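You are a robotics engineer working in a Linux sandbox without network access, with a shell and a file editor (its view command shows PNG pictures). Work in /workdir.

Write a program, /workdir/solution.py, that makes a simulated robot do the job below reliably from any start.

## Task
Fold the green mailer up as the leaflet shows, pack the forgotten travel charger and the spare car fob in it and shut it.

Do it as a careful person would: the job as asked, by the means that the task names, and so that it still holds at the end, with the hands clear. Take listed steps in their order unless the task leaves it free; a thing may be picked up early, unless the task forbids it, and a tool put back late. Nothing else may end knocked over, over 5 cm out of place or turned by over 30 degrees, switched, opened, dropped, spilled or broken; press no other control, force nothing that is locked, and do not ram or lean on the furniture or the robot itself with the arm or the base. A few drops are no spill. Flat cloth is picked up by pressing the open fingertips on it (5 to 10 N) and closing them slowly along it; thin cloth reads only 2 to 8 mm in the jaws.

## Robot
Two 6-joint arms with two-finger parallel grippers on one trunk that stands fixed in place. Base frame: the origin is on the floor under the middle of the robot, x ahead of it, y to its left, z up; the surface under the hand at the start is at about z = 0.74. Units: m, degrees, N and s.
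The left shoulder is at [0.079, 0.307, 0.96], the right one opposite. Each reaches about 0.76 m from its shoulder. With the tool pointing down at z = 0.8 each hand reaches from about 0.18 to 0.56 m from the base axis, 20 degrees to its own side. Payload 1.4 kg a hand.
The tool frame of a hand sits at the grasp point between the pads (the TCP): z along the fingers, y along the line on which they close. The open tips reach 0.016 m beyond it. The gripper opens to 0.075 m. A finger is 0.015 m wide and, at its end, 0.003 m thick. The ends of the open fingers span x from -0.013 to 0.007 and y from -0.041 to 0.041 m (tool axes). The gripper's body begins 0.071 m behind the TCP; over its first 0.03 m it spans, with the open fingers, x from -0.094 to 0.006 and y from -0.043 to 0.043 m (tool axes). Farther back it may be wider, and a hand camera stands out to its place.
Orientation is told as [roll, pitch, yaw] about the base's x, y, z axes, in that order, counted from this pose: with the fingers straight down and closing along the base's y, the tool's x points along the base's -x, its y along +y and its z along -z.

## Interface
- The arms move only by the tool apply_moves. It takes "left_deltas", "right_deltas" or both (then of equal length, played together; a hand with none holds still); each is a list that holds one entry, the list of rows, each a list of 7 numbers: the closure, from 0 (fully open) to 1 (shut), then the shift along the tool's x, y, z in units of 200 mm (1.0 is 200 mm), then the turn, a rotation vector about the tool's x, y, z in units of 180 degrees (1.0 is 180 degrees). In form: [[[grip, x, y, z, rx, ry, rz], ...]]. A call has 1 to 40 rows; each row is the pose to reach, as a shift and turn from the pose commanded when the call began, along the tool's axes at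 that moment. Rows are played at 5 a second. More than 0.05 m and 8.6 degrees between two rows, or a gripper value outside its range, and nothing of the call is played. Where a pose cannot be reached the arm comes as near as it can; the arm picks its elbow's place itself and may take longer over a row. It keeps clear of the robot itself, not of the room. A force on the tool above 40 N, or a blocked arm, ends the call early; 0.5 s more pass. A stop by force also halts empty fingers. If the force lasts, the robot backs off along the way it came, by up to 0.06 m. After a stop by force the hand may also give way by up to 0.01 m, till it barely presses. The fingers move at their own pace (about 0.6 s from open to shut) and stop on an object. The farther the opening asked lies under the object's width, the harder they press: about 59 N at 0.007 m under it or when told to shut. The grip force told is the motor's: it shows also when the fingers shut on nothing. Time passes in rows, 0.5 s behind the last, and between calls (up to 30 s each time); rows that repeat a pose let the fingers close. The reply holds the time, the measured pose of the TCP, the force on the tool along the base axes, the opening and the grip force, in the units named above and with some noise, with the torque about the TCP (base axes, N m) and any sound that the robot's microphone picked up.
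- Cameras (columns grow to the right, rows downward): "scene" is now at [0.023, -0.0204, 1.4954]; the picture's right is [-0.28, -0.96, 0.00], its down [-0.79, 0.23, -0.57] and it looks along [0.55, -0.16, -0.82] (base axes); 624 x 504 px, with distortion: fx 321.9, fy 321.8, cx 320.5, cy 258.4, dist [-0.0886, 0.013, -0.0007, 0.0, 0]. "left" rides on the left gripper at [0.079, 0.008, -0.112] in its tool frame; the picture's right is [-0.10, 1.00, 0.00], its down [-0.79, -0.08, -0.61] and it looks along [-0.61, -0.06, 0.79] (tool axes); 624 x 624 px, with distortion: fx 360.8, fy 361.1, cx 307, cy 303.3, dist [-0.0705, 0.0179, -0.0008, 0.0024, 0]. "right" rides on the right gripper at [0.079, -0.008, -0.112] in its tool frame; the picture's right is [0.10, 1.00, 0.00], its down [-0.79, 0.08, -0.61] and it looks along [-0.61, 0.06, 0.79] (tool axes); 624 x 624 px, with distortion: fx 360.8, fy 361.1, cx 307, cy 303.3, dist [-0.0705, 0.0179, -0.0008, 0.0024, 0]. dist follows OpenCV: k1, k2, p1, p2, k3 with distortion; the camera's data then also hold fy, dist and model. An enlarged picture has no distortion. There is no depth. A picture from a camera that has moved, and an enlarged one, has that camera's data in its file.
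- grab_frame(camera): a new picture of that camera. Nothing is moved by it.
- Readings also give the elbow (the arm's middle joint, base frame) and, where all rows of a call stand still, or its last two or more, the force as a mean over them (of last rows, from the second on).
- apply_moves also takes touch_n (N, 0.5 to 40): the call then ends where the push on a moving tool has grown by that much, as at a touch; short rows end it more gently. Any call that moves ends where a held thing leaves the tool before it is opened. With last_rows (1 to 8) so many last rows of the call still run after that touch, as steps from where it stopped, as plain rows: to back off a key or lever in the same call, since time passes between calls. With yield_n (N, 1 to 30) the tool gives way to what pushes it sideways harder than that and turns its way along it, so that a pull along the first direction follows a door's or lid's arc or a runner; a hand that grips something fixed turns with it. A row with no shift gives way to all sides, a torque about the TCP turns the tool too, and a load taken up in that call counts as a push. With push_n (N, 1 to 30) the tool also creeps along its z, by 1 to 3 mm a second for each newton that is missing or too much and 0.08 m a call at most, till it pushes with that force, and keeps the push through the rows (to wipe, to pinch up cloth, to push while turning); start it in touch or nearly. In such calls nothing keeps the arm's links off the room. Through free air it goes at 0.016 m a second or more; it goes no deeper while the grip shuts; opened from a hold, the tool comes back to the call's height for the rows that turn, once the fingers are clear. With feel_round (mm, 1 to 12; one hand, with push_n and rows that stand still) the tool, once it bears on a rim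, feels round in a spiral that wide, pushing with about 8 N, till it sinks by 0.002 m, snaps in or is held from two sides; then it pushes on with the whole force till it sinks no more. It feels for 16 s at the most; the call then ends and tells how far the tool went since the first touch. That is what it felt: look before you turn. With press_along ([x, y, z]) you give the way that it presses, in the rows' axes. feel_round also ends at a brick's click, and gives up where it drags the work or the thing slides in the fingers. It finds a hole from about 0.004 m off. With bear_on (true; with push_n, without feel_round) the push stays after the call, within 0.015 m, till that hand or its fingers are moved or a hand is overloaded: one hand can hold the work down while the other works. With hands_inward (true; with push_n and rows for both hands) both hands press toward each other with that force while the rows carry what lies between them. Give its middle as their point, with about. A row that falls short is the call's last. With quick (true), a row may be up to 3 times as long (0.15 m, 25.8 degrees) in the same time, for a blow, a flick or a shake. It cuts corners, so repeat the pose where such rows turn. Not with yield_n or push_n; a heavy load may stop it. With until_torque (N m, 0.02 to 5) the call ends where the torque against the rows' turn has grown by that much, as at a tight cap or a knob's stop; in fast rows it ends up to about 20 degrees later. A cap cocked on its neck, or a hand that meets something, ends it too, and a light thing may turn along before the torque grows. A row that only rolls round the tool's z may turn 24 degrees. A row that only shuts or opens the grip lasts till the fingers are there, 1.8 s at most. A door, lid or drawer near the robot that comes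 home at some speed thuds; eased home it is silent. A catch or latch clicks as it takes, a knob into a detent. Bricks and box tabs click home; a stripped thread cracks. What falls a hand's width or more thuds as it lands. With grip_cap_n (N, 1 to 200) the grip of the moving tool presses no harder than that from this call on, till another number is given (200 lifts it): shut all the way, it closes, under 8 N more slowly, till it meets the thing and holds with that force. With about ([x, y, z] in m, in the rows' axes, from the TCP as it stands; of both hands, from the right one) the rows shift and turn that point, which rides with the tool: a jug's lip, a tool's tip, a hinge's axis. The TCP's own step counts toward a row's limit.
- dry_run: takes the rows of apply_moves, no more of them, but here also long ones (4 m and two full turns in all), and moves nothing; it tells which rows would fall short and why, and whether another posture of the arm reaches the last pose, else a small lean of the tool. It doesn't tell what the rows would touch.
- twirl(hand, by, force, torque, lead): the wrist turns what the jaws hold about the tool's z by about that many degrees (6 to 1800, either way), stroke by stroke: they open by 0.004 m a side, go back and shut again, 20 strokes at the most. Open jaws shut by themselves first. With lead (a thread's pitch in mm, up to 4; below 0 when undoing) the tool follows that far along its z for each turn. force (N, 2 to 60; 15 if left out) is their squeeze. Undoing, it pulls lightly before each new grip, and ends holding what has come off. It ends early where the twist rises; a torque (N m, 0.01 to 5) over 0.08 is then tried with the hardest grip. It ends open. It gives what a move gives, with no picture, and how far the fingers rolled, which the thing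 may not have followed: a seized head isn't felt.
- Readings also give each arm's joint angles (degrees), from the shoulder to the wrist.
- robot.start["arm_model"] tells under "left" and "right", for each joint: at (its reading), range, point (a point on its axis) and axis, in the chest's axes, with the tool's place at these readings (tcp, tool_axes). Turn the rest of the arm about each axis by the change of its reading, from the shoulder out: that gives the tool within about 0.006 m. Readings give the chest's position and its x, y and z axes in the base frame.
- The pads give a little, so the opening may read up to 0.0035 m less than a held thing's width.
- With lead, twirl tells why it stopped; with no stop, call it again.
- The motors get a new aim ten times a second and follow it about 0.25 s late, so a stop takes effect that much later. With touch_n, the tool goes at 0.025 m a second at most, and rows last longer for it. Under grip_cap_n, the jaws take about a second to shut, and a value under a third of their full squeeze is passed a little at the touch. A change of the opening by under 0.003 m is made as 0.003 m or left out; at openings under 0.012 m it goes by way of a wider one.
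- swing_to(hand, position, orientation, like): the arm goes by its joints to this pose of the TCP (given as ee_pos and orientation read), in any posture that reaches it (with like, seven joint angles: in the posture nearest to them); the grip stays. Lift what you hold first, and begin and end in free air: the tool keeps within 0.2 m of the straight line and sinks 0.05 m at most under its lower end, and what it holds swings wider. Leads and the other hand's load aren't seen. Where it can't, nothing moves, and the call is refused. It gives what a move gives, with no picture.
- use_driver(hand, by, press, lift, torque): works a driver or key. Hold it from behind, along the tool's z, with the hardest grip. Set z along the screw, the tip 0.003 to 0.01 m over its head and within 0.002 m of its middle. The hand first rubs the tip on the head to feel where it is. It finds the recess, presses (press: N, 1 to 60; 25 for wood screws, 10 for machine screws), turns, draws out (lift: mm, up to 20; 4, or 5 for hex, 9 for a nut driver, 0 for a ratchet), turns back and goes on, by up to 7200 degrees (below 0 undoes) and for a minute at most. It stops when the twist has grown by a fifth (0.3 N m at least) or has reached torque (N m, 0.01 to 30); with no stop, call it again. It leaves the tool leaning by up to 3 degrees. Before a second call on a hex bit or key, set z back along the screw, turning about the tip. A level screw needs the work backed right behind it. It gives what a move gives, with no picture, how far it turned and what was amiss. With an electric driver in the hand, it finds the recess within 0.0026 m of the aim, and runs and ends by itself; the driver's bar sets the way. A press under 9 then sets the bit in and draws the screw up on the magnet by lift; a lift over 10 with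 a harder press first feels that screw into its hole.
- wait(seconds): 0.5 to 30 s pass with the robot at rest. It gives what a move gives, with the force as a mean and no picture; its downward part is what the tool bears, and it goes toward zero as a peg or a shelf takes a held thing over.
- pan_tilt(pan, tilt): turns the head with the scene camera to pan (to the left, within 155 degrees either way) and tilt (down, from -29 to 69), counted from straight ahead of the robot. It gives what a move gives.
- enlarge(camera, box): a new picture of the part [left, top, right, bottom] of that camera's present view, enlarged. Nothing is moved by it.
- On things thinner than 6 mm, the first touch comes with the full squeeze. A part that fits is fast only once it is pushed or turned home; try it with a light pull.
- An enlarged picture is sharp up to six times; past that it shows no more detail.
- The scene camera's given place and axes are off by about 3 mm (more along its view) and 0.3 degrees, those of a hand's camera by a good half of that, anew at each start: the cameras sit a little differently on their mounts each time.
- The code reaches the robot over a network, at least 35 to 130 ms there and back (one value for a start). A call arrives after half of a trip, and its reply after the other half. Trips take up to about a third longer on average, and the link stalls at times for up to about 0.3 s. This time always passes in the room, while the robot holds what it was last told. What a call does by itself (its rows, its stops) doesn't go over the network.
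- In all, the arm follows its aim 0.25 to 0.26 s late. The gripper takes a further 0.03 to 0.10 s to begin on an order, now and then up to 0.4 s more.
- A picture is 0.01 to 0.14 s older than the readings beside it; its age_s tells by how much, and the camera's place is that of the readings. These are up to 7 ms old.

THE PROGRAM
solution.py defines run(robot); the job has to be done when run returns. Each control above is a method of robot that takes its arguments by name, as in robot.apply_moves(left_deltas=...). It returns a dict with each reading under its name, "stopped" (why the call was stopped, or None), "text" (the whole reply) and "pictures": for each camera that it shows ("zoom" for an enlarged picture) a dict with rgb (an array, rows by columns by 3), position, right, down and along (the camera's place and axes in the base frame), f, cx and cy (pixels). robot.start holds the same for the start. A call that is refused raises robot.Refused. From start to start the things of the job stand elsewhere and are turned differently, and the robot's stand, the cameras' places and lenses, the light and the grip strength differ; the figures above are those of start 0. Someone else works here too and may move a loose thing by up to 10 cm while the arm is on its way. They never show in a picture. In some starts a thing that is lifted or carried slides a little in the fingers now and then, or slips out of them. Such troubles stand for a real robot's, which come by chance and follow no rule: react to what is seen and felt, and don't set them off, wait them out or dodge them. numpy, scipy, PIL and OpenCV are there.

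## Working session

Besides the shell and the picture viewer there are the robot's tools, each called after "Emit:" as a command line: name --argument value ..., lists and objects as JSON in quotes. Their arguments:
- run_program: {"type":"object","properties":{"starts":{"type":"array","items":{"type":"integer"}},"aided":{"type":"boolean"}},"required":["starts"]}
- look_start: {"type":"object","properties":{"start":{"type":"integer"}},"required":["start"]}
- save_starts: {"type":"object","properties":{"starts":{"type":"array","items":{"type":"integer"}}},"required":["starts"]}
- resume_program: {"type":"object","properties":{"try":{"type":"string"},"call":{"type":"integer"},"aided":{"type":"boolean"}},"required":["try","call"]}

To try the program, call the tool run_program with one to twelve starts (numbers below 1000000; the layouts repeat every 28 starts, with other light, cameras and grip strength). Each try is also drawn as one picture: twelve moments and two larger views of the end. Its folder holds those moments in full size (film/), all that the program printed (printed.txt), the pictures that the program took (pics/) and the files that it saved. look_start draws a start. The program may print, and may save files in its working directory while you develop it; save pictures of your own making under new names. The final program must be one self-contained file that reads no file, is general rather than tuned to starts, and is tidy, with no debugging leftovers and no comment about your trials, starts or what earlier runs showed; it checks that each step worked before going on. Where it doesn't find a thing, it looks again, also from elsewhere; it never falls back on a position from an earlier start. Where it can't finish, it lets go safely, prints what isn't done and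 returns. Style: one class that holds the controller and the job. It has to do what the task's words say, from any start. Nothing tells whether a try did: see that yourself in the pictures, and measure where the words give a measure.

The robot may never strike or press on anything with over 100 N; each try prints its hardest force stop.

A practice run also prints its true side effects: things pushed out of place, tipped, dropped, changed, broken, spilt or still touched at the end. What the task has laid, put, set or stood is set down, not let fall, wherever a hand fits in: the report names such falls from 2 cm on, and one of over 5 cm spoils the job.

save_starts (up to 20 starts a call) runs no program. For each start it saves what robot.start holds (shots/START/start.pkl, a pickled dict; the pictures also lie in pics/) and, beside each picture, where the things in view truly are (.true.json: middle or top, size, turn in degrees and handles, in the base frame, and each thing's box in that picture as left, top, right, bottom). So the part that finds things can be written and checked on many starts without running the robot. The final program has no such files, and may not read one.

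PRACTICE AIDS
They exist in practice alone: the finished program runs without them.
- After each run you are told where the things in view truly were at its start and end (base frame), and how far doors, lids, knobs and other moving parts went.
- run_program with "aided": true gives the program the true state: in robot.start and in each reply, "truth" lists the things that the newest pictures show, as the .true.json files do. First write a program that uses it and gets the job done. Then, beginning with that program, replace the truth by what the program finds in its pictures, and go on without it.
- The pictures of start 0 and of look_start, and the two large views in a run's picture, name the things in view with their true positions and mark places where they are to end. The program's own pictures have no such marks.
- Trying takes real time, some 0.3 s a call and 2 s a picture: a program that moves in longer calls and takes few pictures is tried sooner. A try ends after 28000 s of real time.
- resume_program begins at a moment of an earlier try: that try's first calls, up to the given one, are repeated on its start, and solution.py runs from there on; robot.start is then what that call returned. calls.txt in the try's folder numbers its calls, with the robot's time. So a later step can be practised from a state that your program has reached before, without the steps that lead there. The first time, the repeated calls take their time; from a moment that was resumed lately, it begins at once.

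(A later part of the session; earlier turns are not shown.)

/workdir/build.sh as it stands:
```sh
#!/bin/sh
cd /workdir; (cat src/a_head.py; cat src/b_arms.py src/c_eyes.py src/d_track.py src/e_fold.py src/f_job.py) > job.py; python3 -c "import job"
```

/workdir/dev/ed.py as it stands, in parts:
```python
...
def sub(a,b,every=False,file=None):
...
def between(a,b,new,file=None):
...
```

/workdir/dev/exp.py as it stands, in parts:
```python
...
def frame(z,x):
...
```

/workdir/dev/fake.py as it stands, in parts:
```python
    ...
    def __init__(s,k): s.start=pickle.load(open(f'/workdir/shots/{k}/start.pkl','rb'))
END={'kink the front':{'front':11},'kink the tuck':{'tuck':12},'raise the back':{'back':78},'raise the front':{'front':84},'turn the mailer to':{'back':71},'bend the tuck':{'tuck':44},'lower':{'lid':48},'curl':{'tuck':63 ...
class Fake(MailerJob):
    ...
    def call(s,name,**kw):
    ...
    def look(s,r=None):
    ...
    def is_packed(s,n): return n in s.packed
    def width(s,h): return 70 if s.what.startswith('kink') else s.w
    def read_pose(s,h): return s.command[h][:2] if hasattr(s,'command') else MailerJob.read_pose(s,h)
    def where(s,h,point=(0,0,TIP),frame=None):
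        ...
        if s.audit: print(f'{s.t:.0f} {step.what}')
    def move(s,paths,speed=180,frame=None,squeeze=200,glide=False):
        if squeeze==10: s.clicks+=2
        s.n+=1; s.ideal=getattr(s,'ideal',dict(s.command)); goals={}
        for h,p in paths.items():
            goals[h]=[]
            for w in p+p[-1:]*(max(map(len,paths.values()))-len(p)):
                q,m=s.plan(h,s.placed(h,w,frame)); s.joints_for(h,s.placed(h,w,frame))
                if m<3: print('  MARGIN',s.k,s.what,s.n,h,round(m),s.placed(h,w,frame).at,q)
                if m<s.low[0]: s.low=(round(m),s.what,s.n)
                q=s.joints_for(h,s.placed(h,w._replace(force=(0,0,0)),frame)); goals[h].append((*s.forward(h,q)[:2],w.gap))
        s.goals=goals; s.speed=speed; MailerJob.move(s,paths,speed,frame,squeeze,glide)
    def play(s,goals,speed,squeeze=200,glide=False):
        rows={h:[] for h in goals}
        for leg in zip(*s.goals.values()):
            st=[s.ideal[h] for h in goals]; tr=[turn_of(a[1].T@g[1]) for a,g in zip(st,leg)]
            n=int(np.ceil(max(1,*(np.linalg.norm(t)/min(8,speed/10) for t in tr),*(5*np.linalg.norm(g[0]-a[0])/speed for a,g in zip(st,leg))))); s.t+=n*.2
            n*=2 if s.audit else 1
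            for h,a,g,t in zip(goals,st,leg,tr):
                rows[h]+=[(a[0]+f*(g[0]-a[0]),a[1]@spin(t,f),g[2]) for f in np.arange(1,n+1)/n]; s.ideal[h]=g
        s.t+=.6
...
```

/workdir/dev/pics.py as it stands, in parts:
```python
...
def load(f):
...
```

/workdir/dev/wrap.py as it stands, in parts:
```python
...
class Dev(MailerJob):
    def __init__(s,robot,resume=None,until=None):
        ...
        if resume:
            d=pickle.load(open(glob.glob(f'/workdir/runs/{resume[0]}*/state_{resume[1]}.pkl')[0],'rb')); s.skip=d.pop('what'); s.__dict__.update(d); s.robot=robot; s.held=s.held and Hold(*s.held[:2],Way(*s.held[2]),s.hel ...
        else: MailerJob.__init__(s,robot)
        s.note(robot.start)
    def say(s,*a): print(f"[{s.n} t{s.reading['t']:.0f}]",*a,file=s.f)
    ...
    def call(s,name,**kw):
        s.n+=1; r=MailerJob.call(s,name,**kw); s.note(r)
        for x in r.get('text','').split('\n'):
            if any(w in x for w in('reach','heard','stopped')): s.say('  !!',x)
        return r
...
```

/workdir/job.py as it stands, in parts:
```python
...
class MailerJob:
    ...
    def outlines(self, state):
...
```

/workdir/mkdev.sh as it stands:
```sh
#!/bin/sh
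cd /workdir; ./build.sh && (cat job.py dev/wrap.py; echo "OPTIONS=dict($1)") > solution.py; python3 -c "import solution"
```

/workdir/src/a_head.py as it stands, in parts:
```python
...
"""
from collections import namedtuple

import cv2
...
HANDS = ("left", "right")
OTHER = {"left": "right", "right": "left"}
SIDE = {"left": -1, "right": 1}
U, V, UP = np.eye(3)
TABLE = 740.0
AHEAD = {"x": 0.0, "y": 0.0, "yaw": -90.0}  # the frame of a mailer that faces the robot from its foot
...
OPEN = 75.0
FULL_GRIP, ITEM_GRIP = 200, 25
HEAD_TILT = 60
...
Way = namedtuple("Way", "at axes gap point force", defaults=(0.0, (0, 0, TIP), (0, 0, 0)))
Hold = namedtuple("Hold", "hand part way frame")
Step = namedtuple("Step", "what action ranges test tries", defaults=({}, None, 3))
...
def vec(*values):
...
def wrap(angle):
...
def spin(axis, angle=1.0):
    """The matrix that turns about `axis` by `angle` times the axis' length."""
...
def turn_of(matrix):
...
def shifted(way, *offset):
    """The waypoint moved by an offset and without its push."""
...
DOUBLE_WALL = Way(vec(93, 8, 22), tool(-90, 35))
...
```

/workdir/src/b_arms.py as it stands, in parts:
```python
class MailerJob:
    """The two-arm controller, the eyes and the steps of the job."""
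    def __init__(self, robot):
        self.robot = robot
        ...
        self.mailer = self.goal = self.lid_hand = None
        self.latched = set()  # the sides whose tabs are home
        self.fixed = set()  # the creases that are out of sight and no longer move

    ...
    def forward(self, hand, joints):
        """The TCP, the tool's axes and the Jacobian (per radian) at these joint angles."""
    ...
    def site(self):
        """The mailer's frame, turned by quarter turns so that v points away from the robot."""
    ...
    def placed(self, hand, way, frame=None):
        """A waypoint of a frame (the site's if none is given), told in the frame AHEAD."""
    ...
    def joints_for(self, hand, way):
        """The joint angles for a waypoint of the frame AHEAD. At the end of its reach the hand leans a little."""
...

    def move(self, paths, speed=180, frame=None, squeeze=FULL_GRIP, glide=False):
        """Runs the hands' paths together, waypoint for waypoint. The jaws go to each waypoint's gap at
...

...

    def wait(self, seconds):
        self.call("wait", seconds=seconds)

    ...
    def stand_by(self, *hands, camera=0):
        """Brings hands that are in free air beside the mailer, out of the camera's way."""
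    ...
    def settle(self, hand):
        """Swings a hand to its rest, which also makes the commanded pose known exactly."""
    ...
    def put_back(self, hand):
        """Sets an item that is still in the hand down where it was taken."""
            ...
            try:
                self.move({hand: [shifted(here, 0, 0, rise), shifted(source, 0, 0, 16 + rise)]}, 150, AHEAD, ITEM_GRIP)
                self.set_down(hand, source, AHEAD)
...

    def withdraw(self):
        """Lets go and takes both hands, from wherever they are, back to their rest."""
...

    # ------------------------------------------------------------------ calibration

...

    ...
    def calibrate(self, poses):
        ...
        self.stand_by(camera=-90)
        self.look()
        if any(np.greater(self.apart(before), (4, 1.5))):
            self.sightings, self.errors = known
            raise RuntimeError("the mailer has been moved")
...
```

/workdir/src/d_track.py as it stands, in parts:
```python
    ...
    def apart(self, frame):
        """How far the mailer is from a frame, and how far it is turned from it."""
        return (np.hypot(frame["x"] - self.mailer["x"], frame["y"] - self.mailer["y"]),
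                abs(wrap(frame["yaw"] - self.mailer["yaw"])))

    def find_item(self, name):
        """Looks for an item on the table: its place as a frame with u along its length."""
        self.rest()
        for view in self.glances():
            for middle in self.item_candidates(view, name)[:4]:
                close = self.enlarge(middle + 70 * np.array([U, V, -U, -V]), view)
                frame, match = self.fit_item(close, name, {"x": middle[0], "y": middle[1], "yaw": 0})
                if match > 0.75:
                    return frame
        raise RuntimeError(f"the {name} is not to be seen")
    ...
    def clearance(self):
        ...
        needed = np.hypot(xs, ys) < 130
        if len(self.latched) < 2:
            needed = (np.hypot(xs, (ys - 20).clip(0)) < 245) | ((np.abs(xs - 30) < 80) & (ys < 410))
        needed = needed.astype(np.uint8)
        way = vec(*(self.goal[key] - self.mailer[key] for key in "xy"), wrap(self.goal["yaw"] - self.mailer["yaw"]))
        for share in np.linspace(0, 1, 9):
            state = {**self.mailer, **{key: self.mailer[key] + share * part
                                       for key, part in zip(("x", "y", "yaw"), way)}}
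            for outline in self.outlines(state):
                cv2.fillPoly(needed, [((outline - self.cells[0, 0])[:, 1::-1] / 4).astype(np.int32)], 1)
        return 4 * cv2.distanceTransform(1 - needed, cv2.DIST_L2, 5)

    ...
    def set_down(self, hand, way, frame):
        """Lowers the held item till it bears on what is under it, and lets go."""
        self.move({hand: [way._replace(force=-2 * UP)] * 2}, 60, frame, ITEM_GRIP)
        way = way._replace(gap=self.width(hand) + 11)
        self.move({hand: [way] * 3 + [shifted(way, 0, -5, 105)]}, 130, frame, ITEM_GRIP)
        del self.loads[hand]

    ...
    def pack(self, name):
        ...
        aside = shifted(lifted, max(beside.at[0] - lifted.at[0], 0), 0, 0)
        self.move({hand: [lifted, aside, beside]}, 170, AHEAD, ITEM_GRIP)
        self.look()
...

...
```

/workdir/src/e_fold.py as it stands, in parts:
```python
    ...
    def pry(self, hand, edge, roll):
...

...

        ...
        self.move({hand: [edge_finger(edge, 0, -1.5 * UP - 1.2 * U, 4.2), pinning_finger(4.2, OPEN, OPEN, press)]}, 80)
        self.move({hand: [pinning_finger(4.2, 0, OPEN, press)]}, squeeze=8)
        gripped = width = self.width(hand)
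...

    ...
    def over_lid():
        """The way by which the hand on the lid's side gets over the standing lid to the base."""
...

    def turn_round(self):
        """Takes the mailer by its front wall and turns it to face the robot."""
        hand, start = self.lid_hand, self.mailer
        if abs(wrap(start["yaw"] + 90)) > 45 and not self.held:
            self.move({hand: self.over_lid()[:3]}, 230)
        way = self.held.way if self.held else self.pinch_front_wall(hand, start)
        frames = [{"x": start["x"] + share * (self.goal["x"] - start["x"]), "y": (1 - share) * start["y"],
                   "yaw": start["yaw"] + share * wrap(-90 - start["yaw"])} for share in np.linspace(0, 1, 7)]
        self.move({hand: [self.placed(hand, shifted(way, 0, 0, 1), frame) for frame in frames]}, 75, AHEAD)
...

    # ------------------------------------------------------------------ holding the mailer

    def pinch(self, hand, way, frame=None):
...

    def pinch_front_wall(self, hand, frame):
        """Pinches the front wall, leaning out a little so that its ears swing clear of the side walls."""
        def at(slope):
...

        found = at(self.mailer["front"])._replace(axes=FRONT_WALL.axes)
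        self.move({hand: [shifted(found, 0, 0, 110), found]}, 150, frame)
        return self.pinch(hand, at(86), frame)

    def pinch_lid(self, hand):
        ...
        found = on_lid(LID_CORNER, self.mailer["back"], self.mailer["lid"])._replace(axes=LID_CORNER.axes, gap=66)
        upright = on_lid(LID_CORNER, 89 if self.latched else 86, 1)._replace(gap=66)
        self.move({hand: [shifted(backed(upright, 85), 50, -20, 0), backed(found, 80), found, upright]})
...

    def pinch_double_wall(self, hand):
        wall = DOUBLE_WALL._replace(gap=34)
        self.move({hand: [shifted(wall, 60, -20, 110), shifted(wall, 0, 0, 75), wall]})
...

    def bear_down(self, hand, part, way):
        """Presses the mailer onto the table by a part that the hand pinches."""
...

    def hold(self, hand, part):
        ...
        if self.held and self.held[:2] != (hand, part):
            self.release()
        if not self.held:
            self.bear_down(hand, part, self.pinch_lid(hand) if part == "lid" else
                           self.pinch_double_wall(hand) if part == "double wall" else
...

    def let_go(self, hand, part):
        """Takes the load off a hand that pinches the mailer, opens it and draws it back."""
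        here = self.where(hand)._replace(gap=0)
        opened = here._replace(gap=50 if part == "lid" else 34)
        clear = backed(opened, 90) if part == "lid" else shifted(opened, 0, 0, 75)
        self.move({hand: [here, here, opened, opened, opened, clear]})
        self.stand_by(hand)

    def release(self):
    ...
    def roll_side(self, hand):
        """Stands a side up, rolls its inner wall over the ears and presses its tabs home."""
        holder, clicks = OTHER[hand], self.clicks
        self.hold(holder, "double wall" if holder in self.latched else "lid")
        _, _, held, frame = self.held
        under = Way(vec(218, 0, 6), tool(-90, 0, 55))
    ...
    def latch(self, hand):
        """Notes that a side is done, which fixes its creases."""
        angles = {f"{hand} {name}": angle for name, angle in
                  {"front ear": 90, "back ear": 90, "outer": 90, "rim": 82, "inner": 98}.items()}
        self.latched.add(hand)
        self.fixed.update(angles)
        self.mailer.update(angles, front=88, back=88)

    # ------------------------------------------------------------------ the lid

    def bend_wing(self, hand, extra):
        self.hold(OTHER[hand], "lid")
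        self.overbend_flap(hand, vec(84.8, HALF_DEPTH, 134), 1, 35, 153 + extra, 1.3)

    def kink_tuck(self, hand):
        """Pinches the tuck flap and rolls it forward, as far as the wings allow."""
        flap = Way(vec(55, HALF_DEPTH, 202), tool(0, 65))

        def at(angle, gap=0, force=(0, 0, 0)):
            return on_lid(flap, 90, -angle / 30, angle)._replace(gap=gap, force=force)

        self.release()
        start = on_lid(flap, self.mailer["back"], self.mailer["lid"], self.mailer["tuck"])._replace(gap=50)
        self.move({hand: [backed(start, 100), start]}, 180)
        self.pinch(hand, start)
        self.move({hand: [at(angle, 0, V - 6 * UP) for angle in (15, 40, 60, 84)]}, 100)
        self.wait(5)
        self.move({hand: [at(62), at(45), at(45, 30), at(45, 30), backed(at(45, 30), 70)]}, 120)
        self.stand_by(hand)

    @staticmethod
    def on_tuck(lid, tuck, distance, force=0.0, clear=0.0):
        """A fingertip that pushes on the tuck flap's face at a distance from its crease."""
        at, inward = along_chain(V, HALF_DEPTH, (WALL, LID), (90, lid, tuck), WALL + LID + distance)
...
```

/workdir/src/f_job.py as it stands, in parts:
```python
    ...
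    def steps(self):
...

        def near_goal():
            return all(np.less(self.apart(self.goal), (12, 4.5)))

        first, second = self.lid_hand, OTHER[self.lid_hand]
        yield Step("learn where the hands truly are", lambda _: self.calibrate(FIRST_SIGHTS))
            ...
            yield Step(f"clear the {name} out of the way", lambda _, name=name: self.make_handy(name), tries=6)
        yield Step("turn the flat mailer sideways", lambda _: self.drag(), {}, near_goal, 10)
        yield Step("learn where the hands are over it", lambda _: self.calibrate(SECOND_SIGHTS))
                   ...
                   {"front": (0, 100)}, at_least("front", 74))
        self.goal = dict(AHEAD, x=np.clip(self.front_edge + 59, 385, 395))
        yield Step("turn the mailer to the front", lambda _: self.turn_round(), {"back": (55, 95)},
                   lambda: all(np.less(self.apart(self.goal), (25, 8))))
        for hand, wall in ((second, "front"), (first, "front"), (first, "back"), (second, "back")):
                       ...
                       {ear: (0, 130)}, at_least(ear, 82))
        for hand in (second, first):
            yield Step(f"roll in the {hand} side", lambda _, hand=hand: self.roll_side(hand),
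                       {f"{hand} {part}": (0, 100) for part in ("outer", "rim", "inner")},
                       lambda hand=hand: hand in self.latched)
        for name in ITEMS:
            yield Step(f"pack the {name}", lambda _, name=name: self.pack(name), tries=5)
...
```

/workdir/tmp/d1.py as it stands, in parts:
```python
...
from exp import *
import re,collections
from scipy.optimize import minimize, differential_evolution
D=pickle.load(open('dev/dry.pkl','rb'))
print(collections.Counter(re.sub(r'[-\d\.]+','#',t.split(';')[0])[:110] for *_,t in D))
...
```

```bash
cd /workdir && cp -r src tmp/src_052 && PYTHONPATH=dev python3 - <<'X'
from ed import *
sub("from collections import namedtuple\n","import re\nfrom collections import namedtuple\n")
between("    def move(self, paths,","    def wait(self",'''    def move(self, paths, speed=180, frame=None, **manner):
        """Runs the hands' paths together, waypoint for waypoint."""
        goals = {}
        for hand, path in paths.items():
            goals[hand] = []
            for way in path + path[-1:] * (max(map(len, paths.values())) - len(path)):
                joints = self.posture[hand] = self.joints_for(hand, self.placed(hand, way, frame))
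                goals[hand].append((*self.forward(hand, joints)[:2], way.gap))
        self.play(goals, speed, **manner)

    def rows_through(self, goals, speed, glide):
        """Cuts the way through commanded poses (TCP, axes, gap) into rows. The jaws go to each pose's gap
        at once, or on the way there with `glide`."""
        rows = {hand: [self.command[hand]] for hand in goals}
        for leg in zip(*goals.values()):
            starts = [rows[hand][-1] for hand in goals]
            turns = [turn_of(start[1].T @ goal[1]) for start, goal in zip(starts, leg)]
            count = int(np.ceil(max(1, *(np.linalg.norm(turn) / min(8, speed / 10) for turn in turns),
                                    *(5 * np.linalg.norm(goal[0] - start[0]) / speed
                                      for start, goal in zip(starts, leg)))))
            for hand, start, goal, turn in zip(goals, starts, leg, turns):
                rows[hand] += [(start[0] + share * (goal[0] - start[0]), start[1] @ spin(turn, share),
                                start[2] + (share if glide else 1) * (goal[2] - start[2]))
                               for share in np.arange(1, count + 1) / count]
        return {hand: rows[hand][1:] for hand in goals}

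    def deltas(self, rows, count):
        """The first rows of each hand in the form that the robot takes."""
        arguments = {}
        for hand in rows:
            origin, axes, _ = self.command[hand]
            arguments[f"{hand}_deltas"] = [[
                np.r_[np.clip(1 - gap / OPEN, 0, 1), (tcp - origin) @ axes / 200,
                      turn_of(axes.T @ turn) / 180].tolist() for tcp, turn, gap in rows[hand][:count]]]
        return arguments

    def play(self, goals, speed, squeeze=FULL_GRIP, glide=False, partly=False):
        """Moves through commanded poses as far as they are in reach; with `partly` that is enough."""
        rows = self.rows_through(goals, speed, glide)
        while any(rows.values()):
            short = re.findall(r"fall short: rows? (\\d+)", self.call("dry_run", **self.deltas(rows, 40))["text"])
            count = min(map(int, short), default=41) - 1
            if count:
                reply = self.call("apply_moves", grip_cap_n=squeeze, **self.deltas(rows, count))
                for hand in goals:
                    last = rows[hand][:count][-1]
                    self.command[hand] = (*self.read_pose(hand), last[2]) if reply["stopped"] else last
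                    del rows[hand][:count]
                if reply["stopped"]:
                    raise RuntimeError(f"a move was cut short: {reply['stopped']}")
            if short:
                if partly:
                    return
                raise RuntimeError("a pose on the way is out of reach")

''')
sub("150, AHEAD, ITEM_GRIP)","150, AHEAD, squeeze=ITEM_GRIP)",every=True)
sub("170, AHEAD, ITEM_GRIP)","170, AHEAD, squeeze=ITEM_GRIP)")
sub("60, frame, ITEM_GRIP)","60, frame, squeeze=ITEM_GRIP)")
sub("130, frame, ITEM_GRIP)","130, frame, squeeze=ITEM_GRIP)")
between("    def withdraw(self):","    # ------------------------------------------------------------------ calibration",'''    def retreat(self, hand):
        """Takes the load off a hand, opens it, and draws it back along its fingers, up and aside."""
        def go(*poses):
            try:
                self.play({hand: poses}, 150, squeeze=LIGHT_GRIP, partly=True)
            except RuntimeError as trouble:
                print(f"while drawing back, {trouble}")
            return self.command[hand][0]

        (tcp, axes), gap = self.read_pose(hand), self.command[hand][2]
        go((tcp, axes, gap), (tcp, axes, gap))
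        if gap < self.width(hand) - 1:
            gap = min(OPEN, self.width(hand) + 25)
        go(*[(tcp, axes, gap)] * 3)
        if abs(tcp[1]) < 250 or tcp[2] < TABLE + 160:
            x, y, z = go((tcp - 70 * axes[:, 2], axes, gap))
            x, y, z = go((vec(min(x, 430), y, max(z, TABLE + (275 if abs(y) < 190 else 130))), axes, gap))
            go((vec(max(x, 350), -SIDE[hand] * max(280, -SIDE[hand] * y), z), axes, gap))

    def withdraw(self):
        """Lets go and takes both hands, from wherever they are, back to their rest; a holding hand goes last."""
        hands = (OTHER[self.held.hand], self.held.hand) if self.held else HANDS
        self.held = None
        for hand in hands:
            if hand in self.loads:
                self.put_back(hand)
            self.retreat(hand)
            self.settle(hand)

''')
sub("FULL_GRIP, ITEM_GRIP = 200, 25","FULL_GRIP, ITEM_GRIP, LIGHT_GRIP = 200, 25, 8")
sub("squeeze=8)","squeeze=LIGHT_GRIP)",every=True)
sub("self.latched = set()  # the sides whose tabs are home","self.rolled = set()  # the sides whose inner wall has been rolled in")
sub("len(self.latched) < 2","len(self.rolled) < 2")
between("    def turn_round(self):","    # ------------------------------------------------------------------ holding",'''    def turn_round(self):
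        """Takes the mailer by its front wall and turns it to face the robot."""
        self.release()
        if abs(wrap(self.mailer["yaw"] + 90)) > 45:
            self.move({self.lid_hand: self.over_lid()[:3]}, 230)
        self.hold(self.lid_hand, "front wall")

''')
sub("def pinch_front_wall(self, hand, frame):","def pinch_front_wall(self, hand):")
sub("found]}, 150, frame)\n        return self.pinch(hand, at(86), frame)","found]}, 150, self.mailer)\n        return self.pinch(hand, at(88 if self.rolled else 86), self.mailer)")
sub("89 if self.latched else 86","89 if self.rolled else 86")
between("    def bear_down(self","    def let_go(",'''    def draw_to_goal(self, hand, way):
        """Slides the mailer to its goal by a part that the hand pinches."""
        frames = [self.toward_goal(share) for share in np.linspace(0, 1, 7)]
        self.move({hand: [self.placed(hand, shifted(way, 0, 0, 1), frame) for frame in frames]}, 75, AHEAD)
        self.mailer = frames[-1]

    def hold(self, hand, part):
        """Has a hand pinch a part of the mailer and press it onto the table, at its goal if it has strayed."""
        if self.held and self.held[:2] == (hand, part):
            return
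        self.release()
        if part == "lid" and not self.near_goal(25, 8):
            self.hold("left" if self.mailer["y"] > 0 else "right", "front wall")
            self.release()
        way = {"lid": self.pinch_lid, "front wall": self.pinch_front_wall,
               "double wall": self.pinch_double_wall}[part](hand)
        if part != "lid" and not self.near_goal(8, 3):
            self.draw_to_goal(hand, way)
        self.move({hand: [way._replace(force=-6 * UP)] * 2}, 70)
        self.held = Hold(hand, part, self.where(hand)._replace(force=-6 * UP), self.site())
        self.look()

''')
sub('''        """Stands a side up, rolls its inner wall over the ears and presses its tabs home."""
        holder, clicks = OTHER[hand], self.clicks
        self.hold(holder, "double wall" if holder in self.latched else "lid")
''','''        """Stands a side up, rolls its inner wall over the ears and strokes it down."""
        holder = OTHER[hand]
        self.hold(holder, "double wall" if holder in self.rolled else "lid")
''')
between("        here = self.where(hand)\n        for force in (17, 24)","    # ------------------------------------------------------------------ the lid",'''        angles = {f"{hand} {name}": angle for name, angle in
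                  {"front ear": 90, "back ear": 90, "outer": 90, "rim": 82, "inner": 98}.items()}
        self.rolled.add(hand)
        self.fixed.update(angles)
        self.mailer.update(angles, front=88, back=88)
        self.stroke_wall(hand, 9)

    def stroke_wall(self, hand, squeeze):
        """Lets the jaws that pinch a double wall slide down it, which draws the tabs into their slots."""
        here = self.where(hand)
        self.move({hand: [here._replace(force=-6 * UP), shifted(here, 0, 0, -5)._replace(force=-19 * UP)]}, 60,
                  squeeze=squeeze, partly=True)
        self.let_go(hand, "double wall", squeeze)

    def tabs_home(self):
        return self.clicks >= 2 * len(self.rolled)

    def seat_tabs(self, hand, tries):
        """Presses on a double wall's rim, and strokes the wall again, till its tabs have clicked home."""
        holder = OTHER[hand]
        if tries and not self.tabs_home():
            self.hold(holder, "double wall" if holder in self.rolled else "lid")
            self.pinch_double_wall(hand, 12)
            self.stroke_wall(hand, (13, 6, 10)[tries % 3])
        if not self.tabs_home():
            rim = Way(vec(91, 0, 75), DOUBLE_WALL.axes)
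            self.move({hand: [shifted(rim, 60, -20, 60), shifted(rim, 0, 0, 20)]})
            self.move({hand: [rim, *[rim._replace(force=-15 * UP)] * 2, shifted(rim, 0, 0, 25)]}, 70, partly=True)
            self.stand_by(hand)

''')
sub('''    def pinch_double_wall(self, hand):
        wall = DOUBLE_WALL._replace(gap=34)''','''    def pinch_double_wall(self, hand, rise=0):
        wall = shifted(DOUBLE_WALL, 0, 0, rise)._replace(gap=34)''')
sub("def let_go(self, hand, part):","def let_go(self, hand, part, squeeze=FULL_GRIP):")
sub("[here, here, opened, opened, opened, clear]})","[here, here, opened, opened, opened, clear]}, squeeze=squeeze)")
sub('''                abs(wrap(frame["yaw"] - self.mailer["yaw"])))
''','''                abs(wrap(frame["yaw"] - self.mailer["yaw"])))

    def near_goal(self, distance, angle):
        return all(np.less(self.apart(self.goal), (distance, angle)))

    def toward_goal(self, share):
        """The mailer's state a share of the way to its goal."""
        way = {key: self.goal[key] - self.mailer[key] for key in ("x", "y", "yaw")}
        way["yaw"] = wrap(way["yaw"])
        return {**self.mailer, **{key: self.mailer[key] + share * part for key, part in way.items()}}
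''')
between('''        way = vec(*(self.goal[key] - self.mailer[key] for key in "xy")''','''                cv2.fillPoly(needed''','''        for share in np.linspace(0, 1, 9):
            for outline in self.outlines(self.toward_goal(share)):
''')
sub('''        def near_goal():
            return all(np.less(self.apart(self.goal), (12, 4.5)))

''','')
sub("{}, near_goal, 10)","{}, lambda: self.near_goal(12, 4.5), 10)")
sub("self.goal = dict(AHEAD, x=np.clip(self.front_edge + 59, 385, 395))","self.goal = dict(AHEAD, x=397)")
sub("lambda: all(np.less(self.apart(self.goal), (25, 8))))","lambda: self.near_goal(25, 8))")
sub('''                       lambda hand=hand: hand in self.latched)
''','''                       lambda hand=hand: hand in self.rolled)
            yield Step(f"press the {hand} tabs home", lambda tries, hand=hand: self.seat_tabs(hand, tries),
                       {}, self.tabs_home, 4)
''')
sub('''        self.look()
        if self.is_packed(name):
            return''','''        self.release()
        if self.is_packed(name):
            return''')
# dev
sub("def move(s,paths,speed=180,frame=None,squeeze=200,glide=False):\n        try: MailerJob.move(s,paths,speed,frame,squeeze,glide)","def move(s,paths,speed=180,frame=None,**k):\n        try: MailerJob.move(s,paths,speed,frame,**k)",file='dev/wrap.py')
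sub("if any(w in x for w in('reach','heard','stopped')): s.say('  !!',x)","if any(w in x for w in('of reach','short','heard','stopped')): s.say('  !!',x[:200])",file='dev/wrap.py')
sub("s.robot=robot; s.held=s.held and","s.robot=robot; s.rolled=d.get('rolled',set()); s.held=s.held and",file='dev/wrap.py')
sub("def move(s,paths,speed=180,frame=None,squeeze=200,glide=False):\n        if squeeze==10: s.clicks+=2","def move(s,paths,speed=180,frame=None,**kw):\n        if s.what.startswith('press the') and kw.get('partly') and 'squeeze' in kw: s.clicks+=2",file='dev/fake.py')
sub("MailerJob.move(s,paths,speed,frame,squeeze,glide)","MailerJob.move(s,paths,speed,frame,**kw)",file='dev/fake.py')
sub("def play(s,goals,speed,squeeze=200,glide=False):","def play(s,goals,speed,**kw):",file='dev/fake.py')
X
grep -n "latched\|bear_down" src/*; ./build.sh; python3 dev/fake.py 26 audit | tail -60; python3 dev/reach.py 4 | cut -c1-150
```

```text
41 turn the flat mailer sideways
51 learn where the hands are over it
  26 kink the front wall [5/2] l:front/fin 4@0, l:front/tip -1@0
62 kink the front wall
  26 kink the tuck flap [5/2] r:tuck/fin 3@0, r:tuck/tip -1@0
73 kink the tuck flap
  26 raise the back wall [8/26] r:table/body 7@25
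  26 raise the back wall [11/10] l:base/tip 2@0
106 raise the back wall
  26 raise the front wall [7/26] arms tip/fin 18@25
  26 raise the front wall [8/14] arms tip/fin 21@0
  26 raise the front wall [9/6] r:base/tip 6@0
138 raise the front wall
  26 turn the mailer to the front [3/8] r:front/fin -0@0, r:front/tip -1@0
149 turn the mailer to the front
  26 fold in the left front ear [1/32] l:left front ear/fin 5@31
  26 fold in the left front ear [3/12] l:left front ear/fin -1@0, l:left front ear/tip -1@2
163 fold in the left front ear
  26 fold in the right front ear [1/16] r:front/fin 0@0, r:front/tip -0@0
  26 fold in the right front ear [4/8] l:front/fin -0@0, l:front/tip -1@0
  26 fold in the right front ear [8/12] r:right front ear/fin -1@0, r:right front ear/tip -1@2
185 fold in the right front ear
  26 fold in the right back ear [1/16] l:front/fin 0@0, l:front/tip -0@0
  26 fold in the right back ear [3/24] l:lid/fin -1@22, l:lid/tip -1@22, l:tuck/fin -1@22, l:tuck/tip -1@22
  26 fold in the right back ear [8/18] r:right back ear/fin -1@1, r:right back ear/tip -1@5
212 fold in the right back ear
  26 fold in the left back ear [1/16] l:tuck/fin 8@4
  26 fold in the left back ear [3/40] r:lid/fin -1@38, r:lid/tip -1@38, r:tuck/fin -1@38, r:tuck/tip -1@38
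  26 fold in the left back ear [8/18] l:left back ear/fin -1@1, l:left back ear/tip -1@5
239 fold in the left back ear
  26 roll in the left side [9/4] l:left front ear/fin -1@1, l:left front ear/tip 1@0, l:left back ear/fin 3@1, l:left back ear/tip 1@1
  26 roll in the left side [11/16] l:left front ear/fin -1@0, l:left front ear/tip -1@0, l:left back ear/fin -1@0, l:left back ear/tip -1@0, l:left outer/fin -1@0, l:left outer/tip -1@0, l:left rim/fin -1@0, l:left inner/fin 0@0, l:left inner/tip -1@0
259 roll in the left side
  26 press the left tabs home [4/36] l:lid/fin -1@33, l:lid/tip -1@33, l:left wing/fin -1@33, l:left wing/tip -1@33
  26 press the left tabs home [5/8] l:lid/fin -0@0, l:left front ear/fin -1@0, l:left front ear/tip 3@0, l:left back ear/fin -1@0, l:left back ear/tip -1@0, l:left wing/fin -1@0, l:left outer/fin -0@0, l:left outer/tip -1@0, l:left rim/fin -1@0, l:left inner/fin -1@0, l:left inner/tip -1@0
  26 press the left tabs home [7/16] l:lid/fin -1@4, l:left front ear/fin -1@0, l:left front ear/tip 3@0, l:left back ear/fin -1@0, l:left back ear/tip -1@0, l:left wing/fin -1@0, l:left outer/fin -0@0, l:left outer/tip -1@0, l:left rim/fin -1@0, l:left inner/fin -1@0, l:left inner/tip -1@0, l:lid/tip -1@12, l:left wing/tip -1@12
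279 press the left tabs home
  26 roll in the right side [3/36] l:lid/fin -1@35, l:lid/tip -1@31, l:left wing/fin -1@35, l:left wing/tip -1@31
  26 roll in the right side [4/8] l:lid/fin -1@0, l:left front ear/fin -1@0, l:left front ear/tip 2@0, l:left back ear/fin -1@0, l:left back ear/tip -1@0, l:left wing/fin -1@0, l:left outer/fin -0@0, l:left outer/tip -1@0, l:left rim/fin -1@0, l:left inner/fin -1@0, l:left inner/tip -1@0
  26 roll in the right side [14/4] r:lid/fin -1@0, r:right front ear/fin -1@1, r:right front ear/tip 0@0, r:right back ear/fin 0@1, r:right back ear/tip -1@1, r:right wing/fin -1@0
  26 roll in the right side [16/16] r:lid/fin -1@4, r:tuck/fin 6@4, r:right front ear/fin -1@0, r:right front ear/tip -1@0, r:right back ear/fin -1@0, r:right back ear/tip -1@0, r:right wing/fin -1@0, r:right outer/fin -1@0, r:right outer/tip -1@0, r:right rim/fin -1@0, r:right inner/fin 0@0, r:right inner/tip -1@0, r:lid/tip -1@13, r:right wing/tip -1@13
309 roll in the right side
  26 press the right tabs home [4/36] r:lid/fin -1@33, r:lid/tip -1@33, r:right wing/fin -1@33, r:right wing/tip -1@33
  26 press the right tabs home [5/8] r:lid/fin -0@0, r:right front ear/fin -1@0, r:right front ear/tip 3@0, r:right back ear/fin -1@0, r:right back ear/tip -1@0, r:right wing/fin -1@0, r:right outer/fin -0@0, r:right outer/tip -1@0, r:right rim/fin -1@0, r:right inner/fin -1@0, r:right inner/tip -1@0
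  26 press the right tabs home [7/16] r:lid/fin -1@4, r:right front ear/fin -1@0, r:right front ear/tip 3@0, r:right back ear/fin -1@0, r:right back ear/tip -1@0, r:right wing/fin -1@0, r:right outer/fin -0@0, r:right outer/tip -1@0, r:right rim/fin -1@0, r:right inner/fin -1@0, r:right inner/tip -1@0, r:lid/tip -1@12, r:right wing/tip -1@12
329 press the right tabs home
  26 pack the charger [1/16] l:lid/fin -1@4, l:left front ear/fin -1@0, l:left front ear/tip 2@0, l:left back ear/fin -1@0, l:left back ear/tip -1@0, l:left wing/fin -1@0, l:left outer/fin -0@0, l:left outer/tip -1@0, l:left rim/fin -1@0, l:left inner/fin -1@0, l:left inner/tip -1@0, l:lid/tip -1@13, l:left wing/tip -1@13
  26 pack the charger [8/26] l:left wing/fin 3@5, l:left wing/tip 3@9, l:lid/tip -1@22, l:lid/fin -1@25
  26 pack the charger [10/16] l:base/tip 4@0, l:lid/fin -1@6, l:left wing/fin 0@0, l:left rim/fin 5@0, l:left inner/fin 5@0, l:lid/tip -1@10
355 pack the charger
  26 pack the fob [6/26] r:right wing/fin 3@5, r:right wing/tip 3@9, r:lid/tip -1@22, r:lid/fin -1@25
  26 pack the fob [8/16] r:base/tip 4@0, r:lid/fin -1@6, r:right wing/fin 5@0, r:lid/tip -1@10
375 pack the fob
  26 bend the left wing [1/30] r:lid/tip -1@21, r:front/tip 7@21, r:lid/fin 4@21, r:tuck/tip 7@22
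397 bend the left wing
  26 bend the right wing [3/46] l:lid/tip -1@37, l:front/tip 7@37, l:lid/fin 4@37, l:tuck/tip 7@38
426 bend the right wing
bend the tuck flap: the left hand cannot reach a place on its path
FAILED 26 bend the tuck flap
26 t430 edge 192.0 665 (8, 'raise the back wall', 6) ['take fr cam180 lean30 at(504,-335,76)', 'parked [ 556. -336.]', 'take cl cam0 lean30 at(384,519,21)', 'take fr cam0 lean30 at(556,-336,-183)']Traceback (most recent call last):
  File "/workdir/job.py", line 1449, in attempt
    step.action(tries)
    ~~~~~~~~~~~^^^^^^^
  File "/workdir/job.py", line 1437, in <lambda>
    yield Step("bend the tuck flap", lambda _: self.kink_tuck("left"), {"tuck": (0, 70)}, at_least("tuck", 34))
                                               ~~~~~~~~~~~~~~^^^^^^^^
  File "/workdir/job.py", line 1309, in kink_tuck
    self.move({hand: [backed(start, 100), start]}, 180)
    ~~~~~~~~~^^^^^^^^^^^^^^^^^^^^^^^^^^^^^^^^^^^^^^^^^^
  File "/workdir/dev/reach.py", line 18, in move
    Fake.move(s,paths,speed,frame,*a,**k)
    ~~~~~~~~~^^^^^^^^^^^^^^^^^^^^^^^^^^^^
  File "/workdir/dev/fake.py", line 62, in move
    q,m=s.plan(h,s.placed(h,w,frame)); s.joints_for(h,s.placed(h,w,frame))
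                                       ~~~~~~~~~~~~^^^^^^^^^^^^^^^^^^^^^^^
  File "/workdir/job.py", line 288, in joints_for
    raise RuntimeError(f"the {hand} hand cannot reach a place on its path")
RuntimeError: the left hand cannot reach a place on its path

During handling of the above exception, another exception occurred:

Traceback (most recent call last):
  File "/workdir/dev/reach.py", line 20, in <module>
    with contextlib.redirect_stdout(io.StringIO()): j.run()
                                                    ~~~~~^^
  File "/workdir/job.py", line 1467, in run
    self.attempt(step)
    ~~~~~~~~~~~~^^^^^^
  File "/workdir/dev/reach.py", line 10, in attempt
    Fake.attempt(s,step)
    ~~~~~~~~~~~~^^^^^^^^
  File "/workdir/dev/fake.py", line 54, in attempt
    MailerJob.attempt(s,step)
    ~~~~~~~~~~~~~~~~~^^^^^^^^
  File "/workdir/job.py", line 1454, in attempt
    self.withdraw()
    ~~~~~~~~~~~~~^^
  File "/workdir/dev/fake.py", line 49, in withdraw
    if s.what: raise SystemError(s.what)
               ^^^^^^^^^^^^^^^^^^^^^^^^^
SystemError: bend the tuck flap
```

```bash
cd /workdir && sed -i "s/'press':{/'press the lid':{/" dev/fake.py && python3 dev/fake.py 26 audit | tail -42 | cut -c1-230; python3 dev/reach.py 4 | cut -c1-150
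```

```text
  26 roll in the left side [9/4] l:left front ear/tip 1@0, l:left front ear/fin -1@1, l:left back ear/tip 1@1, l:left back ear/fin 3@1
  26 roll in the left side [11/16] l:left front ear/tip -1@0, l:left front ear/fin -1@0, l:left back ear/tip -1@0, l:left back ear/fin -1@0, l:left outer/tip -1@0, l:left outer/fin -1@0, l:left rim/fin -1@0, l:left inner/tip -1@0,
259 roll in the left side
  26 press the left tabs home [5/8] l:left front ear/tip 3@0, l:left front ear/fin -1@0, l:left back ear/tip -1@0, l:left back ear/fin -1@0, l:left outer/tip -1@0, l:left outer/fin -0@0, l:left rim/fin -1@0, l:left inner/tip -1@0,
  26 press the left tabs home [7/16] l:left front ear/tip 3@0, l:left front ear/fin -1@0, l:left back ear/tip -1@0, l:left back ear/fin -1@0, l:left outer/tip -1@0, l:left outer/fin -0@0, l:left rim/fin -1@0, l:left inner/tip -1@0
279 press the left tabs home
  26 roll in the right side [1/16] r:lid/tip -1@0, r:lid/fin -1@0, r:tuck/tip -0@0, r:tuck/fin -1@0, r:right wing/fin 6@0
  26 roll in the right side [4/8] l:left front ear/tip 2@0, l:left front ear/fin -1@0, l:left back ear/tip -1@0, l:left back ear/fin -1@0, l:left outer/tip -1@0, l:left outer/fin -0@0, l:left rim/fin -1@0, l:left inner/tip -1@0, l
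  26 roll in the right side [14/4] r:right front ear/tip 0@0, r:right front ear/fin -1@1, r:right back ear/tip -1@1, r:right back ear/fin 0@1
  26 roll in the right side [16/16] r:right front ear/tip -1@0, r:right front ear/fin -1@0, r:right back ear/tip -1@0, r:right back ear/fin -1@0, r:right outer/tip -1@0, r:right outer/fin -1@0, r:right rim/fin -1@0, r:right inner/
309 roll in the right side
  26 press the right tabs home [5/8] r:right front ear/tip 3@0, r:right front ear/fin -1@0, r:right back ear/tip -1@0, r:right back ear/fin -1@0, r:right outer/tip -1@0, r:right outer/fin -0@0, r:right rim/fin -1@0, r:right inner/
  26 press the right tabs home [7/16] r:right front ear/tip 3@0, r:right front ear/fin -1@0, r:right back ear/tip -1@0, r:right back ear/fin -1@0, r:right outer/tip -1@0, r:right outer/fin -0@0, r:right rim/fin -1@0, r:right inner
329 press the right tabs home
  26 pack the charger [1/16] l:left front ear/tip 2@0, l:left front ear/fin -1@0, l:left back ear/tip -1@0, l:left back ear/fin -1@0, l:left outer/tip -1@0, l:left outer/fin -0@0, l:left rim/fin -1@0, l:left inner/tip -1@0, l:left
  26 pack the charger [10/16] l:base/tip 4@0, l:left rim/fin 5@0, l:left inner/fin 5@0
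355 pack the charger
  26 pack the fob [8/16] r:base/tip 4@0
375 pack the fob
  26 bend the left wing [2/8] r:lid/tip -1@0, r:lid/fin -1@0, r:tuck/tip 0@0, r:tuck/fin -1@0, r:right wing/fin 6@0
  26 bend the left wing [6/18] l:left wing/fin -1@2, l:left wing/tip -1@5
396 bend the left wing
  26 bend the right wing [1/16] r:lid/tip -1@0, r:lid/fin -1@0, r:tuck/tip 0@0, r:tuck/fin -1@0, r:right wing/fin 6@0
  26 bend the right wing [4/8] l:lid/tip -1@0, l:lid/fin -1@0, l:tuck/tip 0@0, l:tuck/fin -1@0, l:left wing/fin 6@0
  26 bend the right wing [8/18] r:right wing/fin -1@2, r:right wing/tip -1@5
424 bend the right wing
  26 bend the tuck flap [1/16] l:lid/tip -1@0, l:lid/fin -1@0, l:tuck/tip 0@0, l:tuck/fin -1@0, l:left wing/fin 6@0
  26 bend the tuck flap [4/8] l:tuck/tip -1@1, l:tuck/fin -1@1
444 bend the tuck flap
  26 lower the lid [3/22] l:tuck/fin -1@4, l:tuck/body -1@0, l:tuck/tip -1@5
459 lower the lid
  26 curl the tuck flap [2/38] r:back/tip -1@37, r:back/fin -1@37, r:lid/fin -1@37, r:lid/tip 4@37
  26 curl the tuck flap [5/16] r:back/fin 8@0, r:lid/fin 8@0
484 curl the tuck flap
  26 tuck the flap in [1/18] l:tuck/tip 4@17
  26 tuck the flap in [2/24] r:back/tip -1@23, r:back/fin -1@23, r:lid/fin -1@23, r:lid/tip 4@23
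  26 tuck the flap in [5/16] r:back/fin 8@0, r:lid/fin 8@0
499 tuck the flap in
  26 press the lid shut [3/8] l:lid/tip -1@0, l:lid/fin 5@0
514 press the lid shut
The mailer is folded, packed and shut.
26 t517 edge 192.0 665 (8, 'raise the back wall', 6) ['take fr cam180 lean30 at(504,-335,76)', 'parked [ 556. -336.]', 'take cl cam0 lean30 at(384,519,21)', 'take fr cam0 lean30 at(556,-336,-183)']
raise the back wall    raise_back_wall:1106[1] r at[258.   0.  67.] max x 410 q[-12.  72.  60.  87.  23. -42.]
bend the left wing     overbend_flap:1222[1] l at[195.  77. 169.] max x 383 q[ -6.  64.  40.  91.  31. -18.]
```

```bash
cd /workdir && PYTHONPATH=dev python3 - <<'X'
from ed import *
sub('''        for hand in (second, first):
            yield Step(f"roll in''','''        self.goal = dict(AHEAD, x=388)
        for hand in (second, first):
            yield Step(f"roll in''')
sub("""            d=pickle.load(open(glob.glob(f'/workdir/runs/{resume[0]}*/state_{resume[1]}.pkl')[0],'rb')); s.skip""","""            ds=[pickle.load(open(f,'rb')) for r in resume.split() for f in glob.glob(f'/workdir/runs/{r}*/state_*.pkl')]
            key=lambda d:abs(d['reading']['t']-robot.start['t'])+sum(100*np.abs(np.subtract(d['reading'][h+'_ee_pos'],robot.start[h+'_ee_pos'])).sum() for h in HANDS)
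            d=min(ds,key=key); print('resume mismatch %.2f'%key(d),file=s.f); s.skip""",file='dev/wrap.py')
sub("s.robot=robot; s.rolled=d.get('rolled',set());","s.robot=robot; s.rolled=d.get('rolled',set());",file='dev/wrap.py')
X
./mkdev.sh "resume='052'"
```

```text
(no output)
```

Emit:
resume_program --try "052_start26" --call 163 --aided true

```text
start 26: the program ran to its end; ended at 684 s after 315 calls; force stops 0; side effects: none; picture: runs/053_start26/film.png
truly, at the start (base frame, m): green mailer middle [0.391, 0.058, 0.741], turned -167.0 degrees; forgotten travel charger middle [0.384, 0.519, 0.75], turned 21.0 degrees; green mailer inside top [0.392, 0.054, 0.743], turned -167.0 degrees; spare car fob middle [0.504, -0.335, 0.748], turned 76.0 degrees; green mailer tuck flap middle [0.449, -0.202, 0.741], turned to -0.0 degrees (shut 90.0, open 0.0); green mailer right lid wing middle [0.323, -0.143, 0.741], turned to 0.0 degrees (shut 90.0, open 0.0); green mailer lid middle [0.43, -0.119, 0.741], turned to -0.0 degrees (shut 90.0, open 0.0)
truly, at the end (base frame, m): green mailer middle [0.405, 0.0, 0.741], turned -97.0 degrees; forgotten travel charger middle [0.406, 0.033, 0.753], turned -8.0 degrees; spare car fob middle [0.407, -0.035, 0.751], turned -7.0 degrees; green mailer right wall top middle [0.394, -0.093, 0.809], turned to 80.9 degrees (shut 90.0, open 0.0); green mailer left wall top middle [0.416, 0.092, 0.809], turned to 84.7 degrees (shut 90.0, open 0.0); green mailer left front ear middle [0.384, 0.096, 0.774], turned to 89.5 degrees (shut 90.0, open 0.0); green mailer left lid wing middle [0.414, 0.082, 0.831], turned to 95.5 degrees (shut 90.0, open 0.0); green mailer right lid wing middle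 [0.395, -0.082, 0.831], turned to 97.3 degrees (shut 90.0, open 0.0); green mailer right outer wall middle [0.393, -0.096, 0.775], turned to 89.7 degrees (shut 90.0, open 0.0); green mailer left outer wall middle [0.416, 0.095, 0.775], turned to 89.6 degrees (shut 90.0, open 0.0); green mailer right front ear middle [0.362, -0.089, 0.774], turned to 89.5 degrees (shut 90.0, open 0.0)
truly, parts that move: green mailer tuck flap turns from 90 (shut) to 0 (open) degrees: -0 at the start, -0 to 115.1 on the way, 68.7 at the end; green mailer right lid wing turns from 90 (shut) to 0 (open) degrees: 0 at the start, 0 to 166.9 on the way, 97.3 at the end; green mailer lid turns from 90 (shut) to 0 (open) degrees: -0 at the start, -0.9 to 75 on the way, 44.3 at the end; green mailer front wall turns from 90 (shut) to 0 (open) degrees: 0 at the start, 0 to 139.6 on the way, 89.6 at the end; green mailer right front ear turns from 90 (shut) to 0 (open) degrees: -0 at the start, -9.6 to 149.8 on the way, 89.5 at the end; green mailer left front ear turns from 90 (shut) to 0 (open) degrees: -0 at the start, -9.6 to 147.9 on the way, 89.5 at the end; green mailer back wall turns from 90 (shut) to 0 (open) degrees: -0 at the start, -0.1 to 139.6 on the way, 90.7 at the end; green mailer right back ear turns from 90 (shut) to 0 (open) degrees: 0 at the start, -9.4 to 162.8 on the way, 89.5 at the end
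pack the charger: the jaws did not shut on the charger's sides
lower the lid: the mailer does not look as it should
curl the tuck flap: the mailer does not look as it should
curl the tuck flap: the mailer does not look as it should
Not done: curl the tuck flap and all after it (it did not work in several tries).
```

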